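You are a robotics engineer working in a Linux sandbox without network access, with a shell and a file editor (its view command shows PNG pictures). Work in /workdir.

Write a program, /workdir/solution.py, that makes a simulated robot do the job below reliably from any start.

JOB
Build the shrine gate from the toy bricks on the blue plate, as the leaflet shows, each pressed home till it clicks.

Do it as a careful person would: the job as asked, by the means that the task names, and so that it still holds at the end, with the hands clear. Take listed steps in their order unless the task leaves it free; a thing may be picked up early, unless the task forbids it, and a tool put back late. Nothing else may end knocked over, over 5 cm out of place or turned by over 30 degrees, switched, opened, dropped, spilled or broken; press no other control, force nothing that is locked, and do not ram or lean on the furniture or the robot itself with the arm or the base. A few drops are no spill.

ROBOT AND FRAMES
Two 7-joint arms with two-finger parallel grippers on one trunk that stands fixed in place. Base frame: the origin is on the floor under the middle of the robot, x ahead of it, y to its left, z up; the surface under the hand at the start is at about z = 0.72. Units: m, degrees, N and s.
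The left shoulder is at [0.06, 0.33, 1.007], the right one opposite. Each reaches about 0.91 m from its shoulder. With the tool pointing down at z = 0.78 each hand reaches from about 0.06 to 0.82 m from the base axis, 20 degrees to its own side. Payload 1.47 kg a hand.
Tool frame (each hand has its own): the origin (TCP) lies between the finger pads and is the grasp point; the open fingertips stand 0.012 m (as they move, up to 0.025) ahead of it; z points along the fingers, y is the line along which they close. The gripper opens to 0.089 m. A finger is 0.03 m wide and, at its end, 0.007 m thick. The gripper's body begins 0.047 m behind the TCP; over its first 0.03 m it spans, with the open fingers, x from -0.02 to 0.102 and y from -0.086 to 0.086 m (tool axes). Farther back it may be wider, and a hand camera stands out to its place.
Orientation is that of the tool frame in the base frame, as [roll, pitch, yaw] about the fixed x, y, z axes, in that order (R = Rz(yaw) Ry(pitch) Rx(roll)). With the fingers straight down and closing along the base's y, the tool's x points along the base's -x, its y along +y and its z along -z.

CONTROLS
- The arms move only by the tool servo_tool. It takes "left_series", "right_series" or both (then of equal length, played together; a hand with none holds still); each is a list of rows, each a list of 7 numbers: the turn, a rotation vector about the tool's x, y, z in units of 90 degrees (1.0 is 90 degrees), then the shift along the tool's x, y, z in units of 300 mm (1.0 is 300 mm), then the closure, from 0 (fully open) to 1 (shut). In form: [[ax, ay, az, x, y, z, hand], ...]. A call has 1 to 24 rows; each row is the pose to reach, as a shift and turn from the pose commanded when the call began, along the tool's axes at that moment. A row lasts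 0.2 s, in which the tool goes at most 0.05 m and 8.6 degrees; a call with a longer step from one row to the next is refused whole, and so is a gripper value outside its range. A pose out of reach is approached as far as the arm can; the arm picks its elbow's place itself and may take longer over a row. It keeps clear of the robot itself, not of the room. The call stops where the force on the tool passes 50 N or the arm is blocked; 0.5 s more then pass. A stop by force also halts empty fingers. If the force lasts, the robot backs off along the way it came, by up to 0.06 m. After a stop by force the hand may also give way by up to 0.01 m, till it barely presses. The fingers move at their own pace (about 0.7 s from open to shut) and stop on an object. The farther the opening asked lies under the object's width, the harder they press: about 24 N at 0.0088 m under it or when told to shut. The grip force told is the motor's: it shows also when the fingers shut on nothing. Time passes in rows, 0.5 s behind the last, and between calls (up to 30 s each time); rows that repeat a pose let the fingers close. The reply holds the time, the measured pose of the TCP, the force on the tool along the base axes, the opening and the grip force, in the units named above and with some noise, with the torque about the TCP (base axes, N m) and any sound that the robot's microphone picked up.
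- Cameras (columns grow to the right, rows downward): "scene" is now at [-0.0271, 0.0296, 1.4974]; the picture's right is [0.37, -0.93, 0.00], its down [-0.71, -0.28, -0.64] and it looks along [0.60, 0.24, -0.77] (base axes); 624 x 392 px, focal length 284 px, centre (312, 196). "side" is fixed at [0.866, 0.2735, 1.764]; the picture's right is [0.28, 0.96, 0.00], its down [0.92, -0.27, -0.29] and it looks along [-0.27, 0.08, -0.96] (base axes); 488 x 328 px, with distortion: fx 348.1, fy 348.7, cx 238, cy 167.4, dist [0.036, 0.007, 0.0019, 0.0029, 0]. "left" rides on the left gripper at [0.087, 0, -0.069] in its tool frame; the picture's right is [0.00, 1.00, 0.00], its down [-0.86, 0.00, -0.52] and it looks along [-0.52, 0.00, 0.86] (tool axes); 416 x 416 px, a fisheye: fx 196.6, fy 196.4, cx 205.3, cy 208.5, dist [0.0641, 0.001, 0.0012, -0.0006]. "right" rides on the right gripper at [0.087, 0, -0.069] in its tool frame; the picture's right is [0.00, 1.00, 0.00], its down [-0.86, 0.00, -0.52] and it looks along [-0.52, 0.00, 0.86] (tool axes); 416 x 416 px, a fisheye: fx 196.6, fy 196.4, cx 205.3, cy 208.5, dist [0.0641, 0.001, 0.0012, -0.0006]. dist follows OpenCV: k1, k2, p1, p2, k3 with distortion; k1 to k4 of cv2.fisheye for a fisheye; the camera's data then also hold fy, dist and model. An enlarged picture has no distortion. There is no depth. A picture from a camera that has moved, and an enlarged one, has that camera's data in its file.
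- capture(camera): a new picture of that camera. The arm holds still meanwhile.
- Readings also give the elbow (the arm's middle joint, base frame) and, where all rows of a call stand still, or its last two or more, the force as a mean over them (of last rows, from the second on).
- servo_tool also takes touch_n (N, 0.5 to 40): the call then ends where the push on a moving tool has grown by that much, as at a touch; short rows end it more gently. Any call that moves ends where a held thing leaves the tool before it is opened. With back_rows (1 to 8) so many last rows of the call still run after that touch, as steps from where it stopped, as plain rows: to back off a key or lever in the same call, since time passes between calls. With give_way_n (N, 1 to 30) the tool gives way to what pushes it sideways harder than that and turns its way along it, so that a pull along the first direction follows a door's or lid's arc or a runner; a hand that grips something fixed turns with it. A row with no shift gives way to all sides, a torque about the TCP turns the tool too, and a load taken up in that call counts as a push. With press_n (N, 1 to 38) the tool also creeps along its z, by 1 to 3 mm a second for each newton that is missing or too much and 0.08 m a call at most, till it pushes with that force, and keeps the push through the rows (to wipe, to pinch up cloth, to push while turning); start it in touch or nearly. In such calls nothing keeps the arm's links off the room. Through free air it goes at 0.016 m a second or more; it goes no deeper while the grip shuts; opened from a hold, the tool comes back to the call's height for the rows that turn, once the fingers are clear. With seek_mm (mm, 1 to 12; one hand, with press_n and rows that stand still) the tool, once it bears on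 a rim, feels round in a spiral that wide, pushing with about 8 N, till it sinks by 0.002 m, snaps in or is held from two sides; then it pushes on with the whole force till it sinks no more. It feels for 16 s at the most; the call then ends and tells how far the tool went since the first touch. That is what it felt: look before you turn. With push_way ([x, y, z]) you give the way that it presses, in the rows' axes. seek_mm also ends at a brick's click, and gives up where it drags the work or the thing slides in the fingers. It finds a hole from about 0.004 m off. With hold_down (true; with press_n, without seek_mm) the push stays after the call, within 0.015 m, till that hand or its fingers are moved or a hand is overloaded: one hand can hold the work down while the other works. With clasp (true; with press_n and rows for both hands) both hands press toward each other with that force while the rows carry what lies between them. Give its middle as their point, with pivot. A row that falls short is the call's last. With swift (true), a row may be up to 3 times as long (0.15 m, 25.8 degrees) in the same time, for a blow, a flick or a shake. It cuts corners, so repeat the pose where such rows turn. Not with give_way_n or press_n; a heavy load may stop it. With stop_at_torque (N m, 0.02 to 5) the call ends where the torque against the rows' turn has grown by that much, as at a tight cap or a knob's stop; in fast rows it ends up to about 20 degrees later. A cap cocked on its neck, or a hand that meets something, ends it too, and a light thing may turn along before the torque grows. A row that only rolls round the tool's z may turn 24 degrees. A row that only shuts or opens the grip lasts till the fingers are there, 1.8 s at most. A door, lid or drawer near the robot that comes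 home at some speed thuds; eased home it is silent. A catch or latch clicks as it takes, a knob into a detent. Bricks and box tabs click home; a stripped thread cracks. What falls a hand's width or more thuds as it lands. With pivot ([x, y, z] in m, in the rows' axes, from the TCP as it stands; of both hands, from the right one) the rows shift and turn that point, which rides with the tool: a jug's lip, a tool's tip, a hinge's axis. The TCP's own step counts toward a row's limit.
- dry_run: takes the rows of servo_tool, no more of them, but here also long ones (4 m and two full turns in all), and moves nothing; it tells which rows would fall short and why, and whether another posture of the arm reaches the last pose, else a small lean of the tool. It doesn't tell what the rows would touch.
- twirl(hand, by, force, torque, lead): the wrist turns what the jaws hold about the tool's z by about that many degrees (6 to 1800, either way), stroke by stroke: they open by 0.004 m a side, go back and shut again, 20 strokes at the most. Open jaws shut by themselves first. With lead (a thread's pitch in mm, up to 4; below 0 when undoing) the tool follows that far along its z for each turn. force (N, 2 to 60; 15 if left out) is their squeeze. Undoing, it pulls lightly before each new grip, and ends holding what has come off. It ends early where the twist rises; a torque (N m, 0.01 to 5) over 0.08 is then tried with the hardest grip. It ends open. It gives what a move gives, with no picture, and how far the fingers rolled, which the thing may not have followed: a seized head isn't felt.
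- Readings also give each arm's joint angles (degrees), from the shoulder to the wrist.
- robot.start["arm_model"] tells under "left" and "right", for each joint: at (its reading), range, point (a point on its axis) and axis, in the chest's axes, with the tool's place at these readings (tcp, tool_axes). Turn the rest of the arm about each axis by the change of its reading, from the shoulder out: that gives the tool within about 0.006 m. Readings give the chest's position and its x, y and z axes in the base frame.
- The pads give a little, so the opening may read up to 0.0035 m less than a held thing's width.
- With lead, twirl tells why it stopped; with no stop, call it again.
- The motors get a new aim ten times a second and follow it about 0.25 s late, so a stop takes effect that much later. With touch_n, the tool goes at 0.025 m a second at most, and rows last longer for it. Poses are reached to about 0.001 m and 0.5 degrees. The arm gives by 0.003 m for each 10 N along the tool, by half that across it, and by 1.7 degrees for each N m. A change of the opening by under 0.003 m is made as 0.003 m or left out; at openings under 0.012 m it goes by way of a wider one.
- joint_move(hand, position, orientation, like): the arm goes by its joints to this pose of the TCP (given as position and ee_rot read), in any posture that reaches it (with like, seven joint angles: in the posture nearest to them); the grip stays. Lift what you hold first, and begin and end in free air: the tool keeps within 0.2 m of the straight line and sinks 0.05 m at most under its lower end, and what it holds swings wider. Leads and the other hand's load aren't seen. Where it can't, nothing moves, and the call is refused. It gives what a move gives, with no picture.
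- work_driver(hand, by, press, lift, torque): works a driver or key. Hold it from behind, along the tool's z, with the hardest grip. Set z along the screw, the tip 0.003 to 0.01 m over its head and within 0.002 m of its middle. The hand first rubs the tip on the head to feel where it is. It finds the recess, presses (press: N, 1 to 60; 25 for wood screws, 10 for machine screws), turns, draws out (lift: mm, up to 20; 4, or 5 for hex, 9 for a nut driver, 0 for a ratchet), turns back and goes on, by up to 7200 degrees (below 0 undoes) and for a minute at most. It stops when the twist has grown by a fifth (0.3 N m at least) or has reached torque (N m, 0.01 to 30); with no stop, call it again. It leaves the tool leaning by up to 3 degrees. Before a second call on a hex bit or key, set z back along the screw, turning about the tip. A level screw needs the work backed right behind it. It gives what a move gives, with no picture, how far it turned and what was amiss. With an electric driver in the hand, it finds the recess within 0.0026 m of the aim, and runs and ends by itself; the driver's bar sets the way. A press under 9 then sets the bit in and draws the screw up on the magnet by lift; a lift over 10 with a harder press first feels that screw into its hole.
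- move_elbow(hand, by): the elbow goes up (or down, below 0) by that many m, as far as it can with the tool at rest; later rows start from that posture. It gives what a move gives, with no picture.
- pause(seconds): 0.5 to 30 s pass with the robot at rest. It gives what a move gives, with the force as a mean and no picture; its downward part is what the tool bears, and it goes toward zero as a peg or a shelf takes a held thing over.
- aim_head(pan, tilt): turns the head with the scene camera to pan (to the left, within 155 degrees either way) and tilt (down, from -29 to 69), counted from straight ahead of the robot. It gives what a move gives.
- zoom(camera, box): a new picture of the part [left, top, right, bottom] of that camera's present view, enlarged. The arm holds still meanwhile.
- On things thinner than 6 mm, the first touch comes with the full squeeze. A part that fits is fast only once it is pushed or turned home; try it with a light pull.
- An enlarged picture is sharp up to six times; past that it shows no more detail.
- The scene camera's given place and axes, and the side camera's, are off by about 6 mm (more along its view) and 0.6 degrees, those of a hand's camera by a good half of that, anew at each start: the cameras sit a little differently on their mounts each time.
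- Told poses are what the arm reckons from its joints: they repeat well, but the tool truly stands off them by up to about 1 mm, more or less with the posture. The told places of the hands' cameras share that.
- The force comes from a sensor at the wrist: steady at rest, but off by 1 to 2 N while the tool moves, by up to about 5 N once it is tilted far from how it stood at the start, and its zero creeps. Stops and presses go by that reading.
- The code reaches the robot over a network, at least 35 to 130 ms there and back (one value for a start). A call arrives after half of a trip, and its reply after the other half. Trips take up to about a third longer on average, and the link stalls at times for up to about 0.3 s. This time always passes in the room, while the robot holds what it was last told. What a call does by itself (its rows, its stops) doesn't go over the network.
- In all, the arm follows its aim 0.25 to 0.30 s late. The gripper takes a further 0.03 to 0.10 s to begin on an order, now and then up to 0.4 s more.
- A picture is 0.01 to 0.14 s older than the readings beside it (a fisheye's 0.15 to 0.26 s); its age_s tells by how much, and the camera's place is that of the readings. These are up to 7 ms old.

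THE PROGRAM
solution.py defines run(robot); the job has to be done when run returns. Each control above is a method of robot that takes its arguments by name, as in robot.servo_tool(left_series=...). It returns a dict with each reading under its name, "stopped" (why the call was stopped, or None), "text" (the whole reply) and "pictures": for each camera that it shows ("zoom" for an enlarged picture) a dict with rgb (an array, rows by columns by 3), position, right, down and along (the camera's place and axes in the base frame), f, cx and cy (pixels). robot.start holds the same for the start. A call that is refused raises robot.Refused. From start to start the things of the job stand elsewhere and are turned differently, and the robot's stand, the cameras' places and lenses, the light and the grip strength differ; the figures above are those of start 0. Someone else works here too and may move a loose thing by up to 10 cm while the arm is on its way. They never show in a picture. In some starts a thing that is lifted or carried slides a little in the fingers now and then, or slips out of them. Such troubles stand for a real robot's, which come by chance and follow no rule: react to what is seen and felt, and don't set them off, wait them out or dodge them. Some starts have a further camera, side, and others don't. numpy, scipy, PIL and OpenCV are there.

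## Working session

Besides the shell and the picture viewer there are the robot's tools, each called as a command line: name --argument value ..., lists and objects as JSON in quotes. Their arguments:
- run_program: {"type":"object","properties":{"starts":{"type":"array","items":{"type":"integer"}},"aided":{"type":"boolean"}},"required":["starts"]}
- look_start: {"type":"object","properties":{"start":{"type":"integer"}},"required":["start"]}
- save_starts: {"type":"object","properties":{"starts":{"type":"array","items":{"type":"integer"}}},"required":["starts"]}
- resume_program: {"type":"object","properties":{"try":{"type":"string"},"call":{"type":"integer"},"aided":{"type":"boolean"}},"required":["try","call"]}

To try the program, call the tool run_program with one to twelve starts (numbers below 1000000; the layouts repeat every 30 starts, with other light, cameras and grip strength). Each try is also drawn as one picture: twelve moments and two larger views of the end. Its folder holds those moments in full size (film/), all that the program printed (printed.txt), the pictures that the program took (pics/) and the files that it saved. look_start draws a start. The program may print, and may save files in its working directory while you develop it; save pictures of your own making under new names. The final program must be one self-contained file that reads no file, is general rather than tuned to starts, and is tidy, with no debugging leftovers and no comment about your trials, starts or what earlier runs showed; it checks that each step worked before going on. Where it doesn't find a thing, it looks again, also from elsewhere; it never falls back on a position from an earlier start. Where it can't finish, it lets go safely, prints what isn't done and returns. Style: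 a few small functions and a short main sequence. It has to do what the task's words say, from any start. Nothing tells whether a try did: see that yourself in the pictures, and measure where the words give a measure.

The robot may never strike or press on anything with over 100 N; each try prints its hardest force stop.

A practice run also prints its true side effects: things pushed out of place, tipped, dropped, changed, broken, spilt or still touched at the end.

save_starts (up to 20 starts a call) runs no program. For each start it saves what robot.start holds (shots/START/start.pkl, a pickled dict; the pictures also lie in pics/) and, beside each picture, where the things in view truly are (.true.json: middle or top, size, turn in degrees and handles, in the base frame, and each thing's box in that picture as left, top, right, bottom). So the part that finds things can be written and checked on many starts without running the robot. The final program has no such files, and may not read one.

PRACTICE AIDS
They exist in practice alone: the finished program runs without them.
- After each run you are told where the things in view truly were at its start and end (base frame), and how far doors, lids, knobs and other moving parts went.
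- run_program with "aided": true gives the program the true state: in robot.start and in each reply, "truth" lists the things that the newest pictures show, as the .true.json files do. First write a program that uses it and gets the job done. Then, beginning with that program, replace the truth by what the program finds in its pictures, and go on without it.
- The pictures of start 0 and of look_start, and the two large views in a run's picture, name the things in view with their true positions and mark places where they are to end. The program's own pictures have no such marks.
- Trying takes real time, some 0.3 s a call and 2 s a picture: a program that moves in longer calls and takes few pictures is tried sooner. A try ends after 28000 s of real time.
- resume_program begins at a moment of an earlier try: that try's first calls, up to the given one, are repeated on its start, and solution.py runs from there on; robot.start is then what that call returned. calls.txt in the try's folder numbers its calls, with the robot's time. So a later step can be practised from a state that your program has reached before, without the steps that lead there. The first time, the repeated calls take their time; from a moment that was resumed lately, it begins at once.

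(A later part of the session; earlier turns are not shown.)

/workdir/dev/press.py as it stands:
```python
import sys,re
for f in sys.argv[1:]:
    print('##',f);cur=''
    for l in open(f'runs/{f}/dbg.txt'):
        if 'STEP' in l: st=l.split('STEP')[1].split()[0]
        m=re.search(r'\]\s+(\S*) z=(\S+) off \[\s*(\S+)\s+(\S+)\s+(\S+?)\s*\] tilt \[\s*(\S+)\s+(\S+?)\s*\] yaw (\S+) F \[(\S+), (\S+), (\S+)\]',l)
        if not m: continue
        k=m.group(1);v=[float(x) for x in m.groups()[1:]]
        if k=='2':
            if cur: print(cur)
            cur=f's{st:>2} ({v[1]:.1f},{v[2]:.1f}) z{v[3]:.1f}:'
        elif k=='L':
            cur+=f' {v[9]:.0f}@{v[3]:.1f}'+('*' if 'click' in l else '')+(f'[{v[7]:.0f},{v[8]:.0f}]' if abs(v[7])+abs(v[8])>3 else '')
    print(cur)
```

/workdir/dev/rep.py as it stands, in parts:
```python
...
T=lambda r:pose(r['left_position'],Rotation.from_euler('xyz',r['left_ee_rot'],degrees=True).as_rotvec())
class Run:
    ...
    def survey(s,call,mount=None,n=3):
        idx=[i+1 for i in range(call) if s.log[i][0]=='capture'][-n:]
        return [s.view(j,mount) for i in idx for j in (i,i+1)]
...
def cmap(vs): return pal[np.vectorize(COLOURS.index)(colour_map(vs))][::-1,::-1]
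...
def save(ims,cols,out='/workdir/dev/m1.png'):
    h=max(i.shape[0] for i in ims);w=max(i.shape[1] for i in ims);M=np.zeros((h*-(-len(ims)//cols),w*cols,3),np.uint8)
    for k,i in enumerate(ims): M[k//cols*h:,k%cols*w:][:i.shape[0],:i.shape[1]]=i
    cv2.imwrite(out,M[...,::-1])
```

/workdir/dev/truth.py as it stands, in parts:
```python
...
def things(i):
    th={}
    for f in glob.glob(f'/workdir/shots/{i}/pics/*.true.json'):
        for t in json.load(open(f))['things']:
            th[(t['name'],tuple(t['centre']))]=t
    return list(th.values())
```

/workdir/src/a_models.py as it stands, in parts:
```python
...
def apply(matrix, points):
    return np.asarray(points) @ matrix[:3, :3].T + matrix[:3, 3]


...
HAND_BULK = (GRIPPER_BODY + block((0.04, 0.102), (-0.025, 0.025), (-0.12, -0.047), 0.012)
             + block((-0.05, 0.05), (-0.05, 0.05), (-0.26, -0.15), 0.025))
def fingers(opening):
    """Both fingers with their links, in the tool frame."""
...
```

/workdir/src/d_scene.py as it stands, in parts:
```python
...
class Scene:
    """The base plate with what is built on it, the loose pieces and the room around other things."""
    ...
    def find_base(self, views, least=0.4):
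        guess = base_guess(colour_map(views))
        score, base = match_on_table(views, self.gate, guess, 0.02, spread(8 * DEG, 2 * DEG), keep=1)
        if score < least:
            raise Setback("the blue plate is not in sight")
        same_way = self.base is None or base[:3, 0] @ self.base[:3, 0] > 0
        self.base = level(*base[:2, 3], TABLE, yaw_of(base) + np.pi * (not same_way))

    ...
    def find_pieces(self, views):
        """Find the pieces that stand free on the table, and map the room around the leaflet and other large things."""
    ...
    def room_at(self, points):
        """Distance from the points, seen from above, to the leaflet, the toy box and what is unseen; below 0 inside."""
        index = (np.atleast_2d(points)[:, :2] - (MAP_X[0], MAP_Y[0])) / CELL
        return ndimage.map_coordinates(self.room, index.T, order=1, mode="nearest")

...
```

```bash
cd /workdir; python3 dev/press.py 017_start12 017_start23 017_start7 2>&1 | cut -c1-150; cat dev/t3.py | head -30; cat dev/truth.py
```

```text
## 017_start12
s 0 (-0.1,-0.1) z2.7: 5@2.5 10@2.2 11@-0.4 21@-0.4[-4,-0] 25@-0.7* 0@-0.5
s 1 (0.1,0.4) z2.8: 5@2.6 9@2.2 11@-0.5* -0@-0.5
s 2 (0.4,-0.7) z3.0: 5@2.7 9@2.2 11@-0.2 21@-0.3* 0@-0.3
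s 3 (0.3,0.2) z3.1: 5@2.8 9@2.1 11@-0.1 21@-0.2* 0@-0.1
s 4 (0.3,-0.4) z3.2: 5@3.0 9@2.4 11@0.1 21@0.0* 0@0.1
s 5 (-0.1,-0.1) z3.3: 5@3.1 9@1.9 12@-0.0* 0@-0.0
s 6 (0.2,-0.7) z3.4: 5@3.2 10@3.1 15@2.9 20@2.7[-3,0] 20@0.1* 0@0.3
s 7 (-0.1,-0.7) z2.9: 5@2.7 9@2.0 11@-0.4* 1@-0.4
s 8 (0.0,-0.3) z3.1: 5@2.9 10@2.4 11@-0.3* 0@-0.2
s 9 (-0.5,0.4) z3.1: 5@2.9 10@2.2 13@0.0 22@-0.0[-3,-0] 26@-0.7*[-3,-1] 2@-0.3
s10 (-0.1,-0.6) z3.7: 5@3.5 10@3.2 15@3.0 20@2.8[-3,-1] 25@2.7[-4,-1] 30@2.5[-5,-1] 32@-0.3[-3,-1] 38@-2.6*[-4,-1] 2@-2.1
s11 (0.1,-0.6) z4.4: 6@4.2 11@4.2 16@4.2 21@4.1 26@3.9[-5,-0] 32@3.7[-5,-1] 36@3.0[-6,-0] 1@3.3
s11 (-0.2,-0.8) z4.7: 6@4.5 10@4.3 16@4.2[-2,-1] 21@4.2[-3,-0] 26@4.2[-3,-1] 31@4.0[-4,-0] 36@3.8[-4,-0] 37@3.3[-5,-1] 1@3.4
s11 (0.2,-0.3) z3.6: 5@3.4 10@3.2 15@2.9 20@2.7 22@-0.1* 1@0.4
s12 (0.3,-0.5) z3.4: 6@3.1 10@2.6 12@-0.0* 1@-0.1
s13 (-0.3,0.1) z3.3: 6@3.1 10@2.6 12@-0.2* 1@-0.1
## 017_start23
s 0 (-0.2,-0.1) z3.2: 6@3.1 11@2.6 13@0.1* 0@0.2
s 1 (-0.2,0.5) z3.2: 5@2.9 8@0.9 15@-0.2 22@-0.7*[-2,2] 1@-0.3
s 2 (-0.1,-0.1) z2.4: 6@2.2 10@1.7 12@-0.9* 0@-0.6
s 3 (-0.0,0.2) z3.1: 5@3.0 8@1.2 14@-0.0* 0@-0.0
s 4 (0.3,-0.2) z3.3: 5@3.1 10@2.8 11@-0.1* 0@0.0
s 5 (0.3,0.5) z3.1: 5@2.9 9@1.6 13@-0.4* 0@-0.3
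s 6 (0.4,0.1) z3.9: 6@3.7 10@3.5 16@3.0[-3,0] 18@0.4 18@-6.1* 1@-5.7
s 7 (-0.1,-0.1) z3.2: 4@2.8 9@2.4 10@-0.1 19@-0.6* -1@-0.1
s 8 (-0.4,-0.4) z3.2: 5@2.3 9@1.4 12@-0.4* 0@-0.8
s 9 (0.1,-0.5) z2.9: 5@2.7 11@2.0 12@-0.8* 1@-0.7
s10 (0.3,-0.3) z3.4: 6@3.2 11@3.0 16@2.7 21@2.4[-2,2] 23@-0.2 33@-0.7[-5,2] 32@-3.1[-3,1] 1@-2.8
s10 (0.2,-0.6) z0.4: 5@-0.0 11@-0.0 17@-0.0[-3,1] 22@-0.0[-5,2] 27@-0.1[-4,1] 25@-5.3* 1@-4.8
s11 (-0.2,-0.4) z4.3: 6@4.2 11@4.0 16@3.6 22@3.5[-4,0] 23@0.9 18@-8.1* 0@-7.8
s12 (-0.2,-0.6) z3.8: 4@3.1 9@2.7 11@-0.2* 0@-0.2
s13 (0.2,0.2) z3.0: 5@2.8 10@2.3 12@-0.5* 0@-0.2
## 017_start7
s 0 (0.1,0.0) z3.1: 6@2.7 8@1.3 14@-0.1* 0@-0.1
s 1 (0.2,-0.1) z3.1: 6@3.1 11@2.6 13@-0.2* 0@-0.1
s 2 (-0.1,-0.0) z2.8: 5@2.5 8@-0.1 16@-0.6* 0@-0.5
s 3 (0.3,0.2) z3.4: 6@3.2 11@2.8 12@0.1* 0@0.2
s 4 (-0.1,-0.1) z3.1: 5@2.7 9@1.5 14@-0.0* 0@0.1
s 5 (-0.1,0.2) z3.5: 5@3.3 10@2.7 12@0.1* 0@0.2
s 6 (-0.1,-0.4) z4.0: 5@3.9 10@3.6 16@3.1 18@0.6 27@-0.0*[-2,1] 0@0.3
s 7 (-0.2,-0.5) z3.3: 5@3.1 10@2.4 13@-0.2* 0@-0.2
s 8 (0.0,-0.5) z2.5: 5@2.3 9@1.3 13@-0.9* 0@-0.9
s 9 (-0.2,0.3) z2.7: 5@2.5 9@1.4 13@-0.6* 0@-0.5
s10 (0.4,-0.2) z4.2: 6@3.9 11@3.8 16@3.4 22@3.2[-4,1] 28@3.0[-5,1] 31@1.1[-4,1] 34@-1.6[-3,1] 0@-1.6*
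s11 (-0.3,-0.1) z3.9: 5@3.7 10@3.5 16@3.1 21@2.8 22@-0.0* 0@0.2
import sys,pickle,time;sys.path.insert(0,'dev')
exec(''.join(open(f'src/{f}.py').read() for f in ('a_models','b_vision','c_arm','d_scene')))
from truth import things
np.set_printoptions(precision=2,suppress=True,linewidth=170)
def mk(l,mount=np.eye(4),w=0.0887):
    M=np.eye(4);M[:3,:3]=l[4];M[:3,3]=l[3]
    return View(l[1],mount,(GRIPPER_BODY+fingers(w)).at(M).solids)
NAMES={'grey two':GREY,'red two-by-two':RED,'yellow':YELLOW,'building plate':TIE,'eight brick':LINTEL,'four':RIDGE,'slop':SLOPE}
def compare(loose,T):
    out=[];used=set()
    for t in T:
        k=[v for n,v in NAMES.items() if n in t['name']]
        if not k: continue
        c=[(norm(p.pose[:2,3]-t['centre'][:2]),p) for p in loose]
        d,p=min(c,key=lambda a:a[0])
        if d>0.015 or p.kind is not k[0]: out.append(f"MISS {t['name']} {t['centre']} ({p.kind.name} {d:.3f})");continue
        used.add(id(p));sy=p.kind.symmetry
        out.append(f"{d*1e3:.1f}/{wrap(sy*(yaw_of(p.pose)-t['yaw']*DEG))/sy/DEG:.0f}")
    out+=[f'EXTRA {p.kind.name} {p.pose[:2,3]}' for p in loose if id(p) not in used]
    return ' '.join(out)
if __name__=='__main__':
  ims=[]
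  _id=identify
  def identify(*a):
    r=_id(*a);print(f'{a[1][0]}{a[3]*1e3:.0f}x{a[4]*1e3:.0f}:{r[0]:.2f}',end=' ');return r
  for s in (0,31,37,42,53,54):
    log=pickle.load(open(f'runs/008_start{s}/log.pkl','rb'));t0=time.time()
    vs=[mk(l) for l in log];sc=Scene();sc.find_base(vs[:6]);t1=time.time()
    sight=[]
    for v in [vs[1],vs[3],vs[5]]+vs[6:]:
import pickle,json,glob,numpy as np
def things(i):
    th={}
    for f in glob.glob(f'/workdir/shots/{i}/pics/*.true.json'):
        for t in json.load(open(f))['things']:
            th[(t['name'],tuple(t['centre']))]=t
    return list(th.values())
```

```bash
cd /workdir; cat > dev/t10.py <<'E'
from rep import *
from multiprocessing import Pool
def f(n):
    R=Run(n);idx=[i+1 for i,l in enumerate(R.log) if l[0]=='capture']
    vs=R.survey(idx[2]+1);sc=Scene();sc.find_base(vs,0);sc.find_pieces(vs)
    H=(HAND_BULK+fingers(0.042)).points;out=[]
    for i,(nm,kw,r) in enumerate(R.log):
        if 'left_position' in r and i>idx[2]:
            p=apply(T(r),H);p=p[p[:,2]<0.99]
            if len(p): out.append((round(sc.room_at(p).min()*1e3),i+1,bool(r['stopped'])))
    th=[t for t in things(int(n.split('start')[1])%30) if 'leaf' in t['name'] or 'stand' in t['name']]
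    im=cmap(vs).copy();im[(abs(sc.room)<0.003)[::-1,::-1]]=(0,200,0)
    return n,sorted(out)[:3],[(t['name'],t['centre'],t.get('size'),t.get('yaw')) for t in th],im
with Pool(4) as p: res=p.map(f,['016_start0','017_start1','017_start12','017_start15','017_start23','017_start4','017_start7'])
for r in res: print(r[:3])
save([r[3] for r in res],4)
E
nproc; python3 dev/t10.py
```

```text
2
('016_start0', [(8, 28, False), (8, 29, False), (8, 30, False)], [('leaflet', [0.378, 0.575, 0.853], [0.42, 0.193, 0.265], 91.0)])
('017_start1', [(90, 165, False), (95, 158, False), (95, 163, False)], [('leaflet', [0.35, 0.468, 0.853], [0.42, 0.193, 0.265], 106.0)])
('017_start12', [(28, 191, False), (28, 192, False), (28, 193, False)], [('leaflet', [0.322, 0.383, 0.853], [0.42, 0.193, 0.265], 87.0)])
('017_start15', [(15, 32, False), (15, 61, False), (15, 91, False)], [('leaflet', [0.37, 0.546, 0.866], [0.42, 0.193, 0.265], 158.0)])
('017_start23', [(25, 158, False), (26, 159, False), (26, 162, False)], [('leaflet', [0.318, 0.557, 0.853], [0.42, 0.193, 0.265], 91.0)])
('017_start4', [(-20, 276, False), (-20, 278, False), (-20, 280, False)], [('leaflet', [0.411, 0.485, 0.853], [0.42, 0.193, 0.265], 91.0)])
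('017_start7', [(-22, 309, False), (-22, 310, False), (-22, 315, False)], [('leaflet', [0.381, 0.434, 0.853], [0.42, 0.193, 0.265], 91.0)])
```

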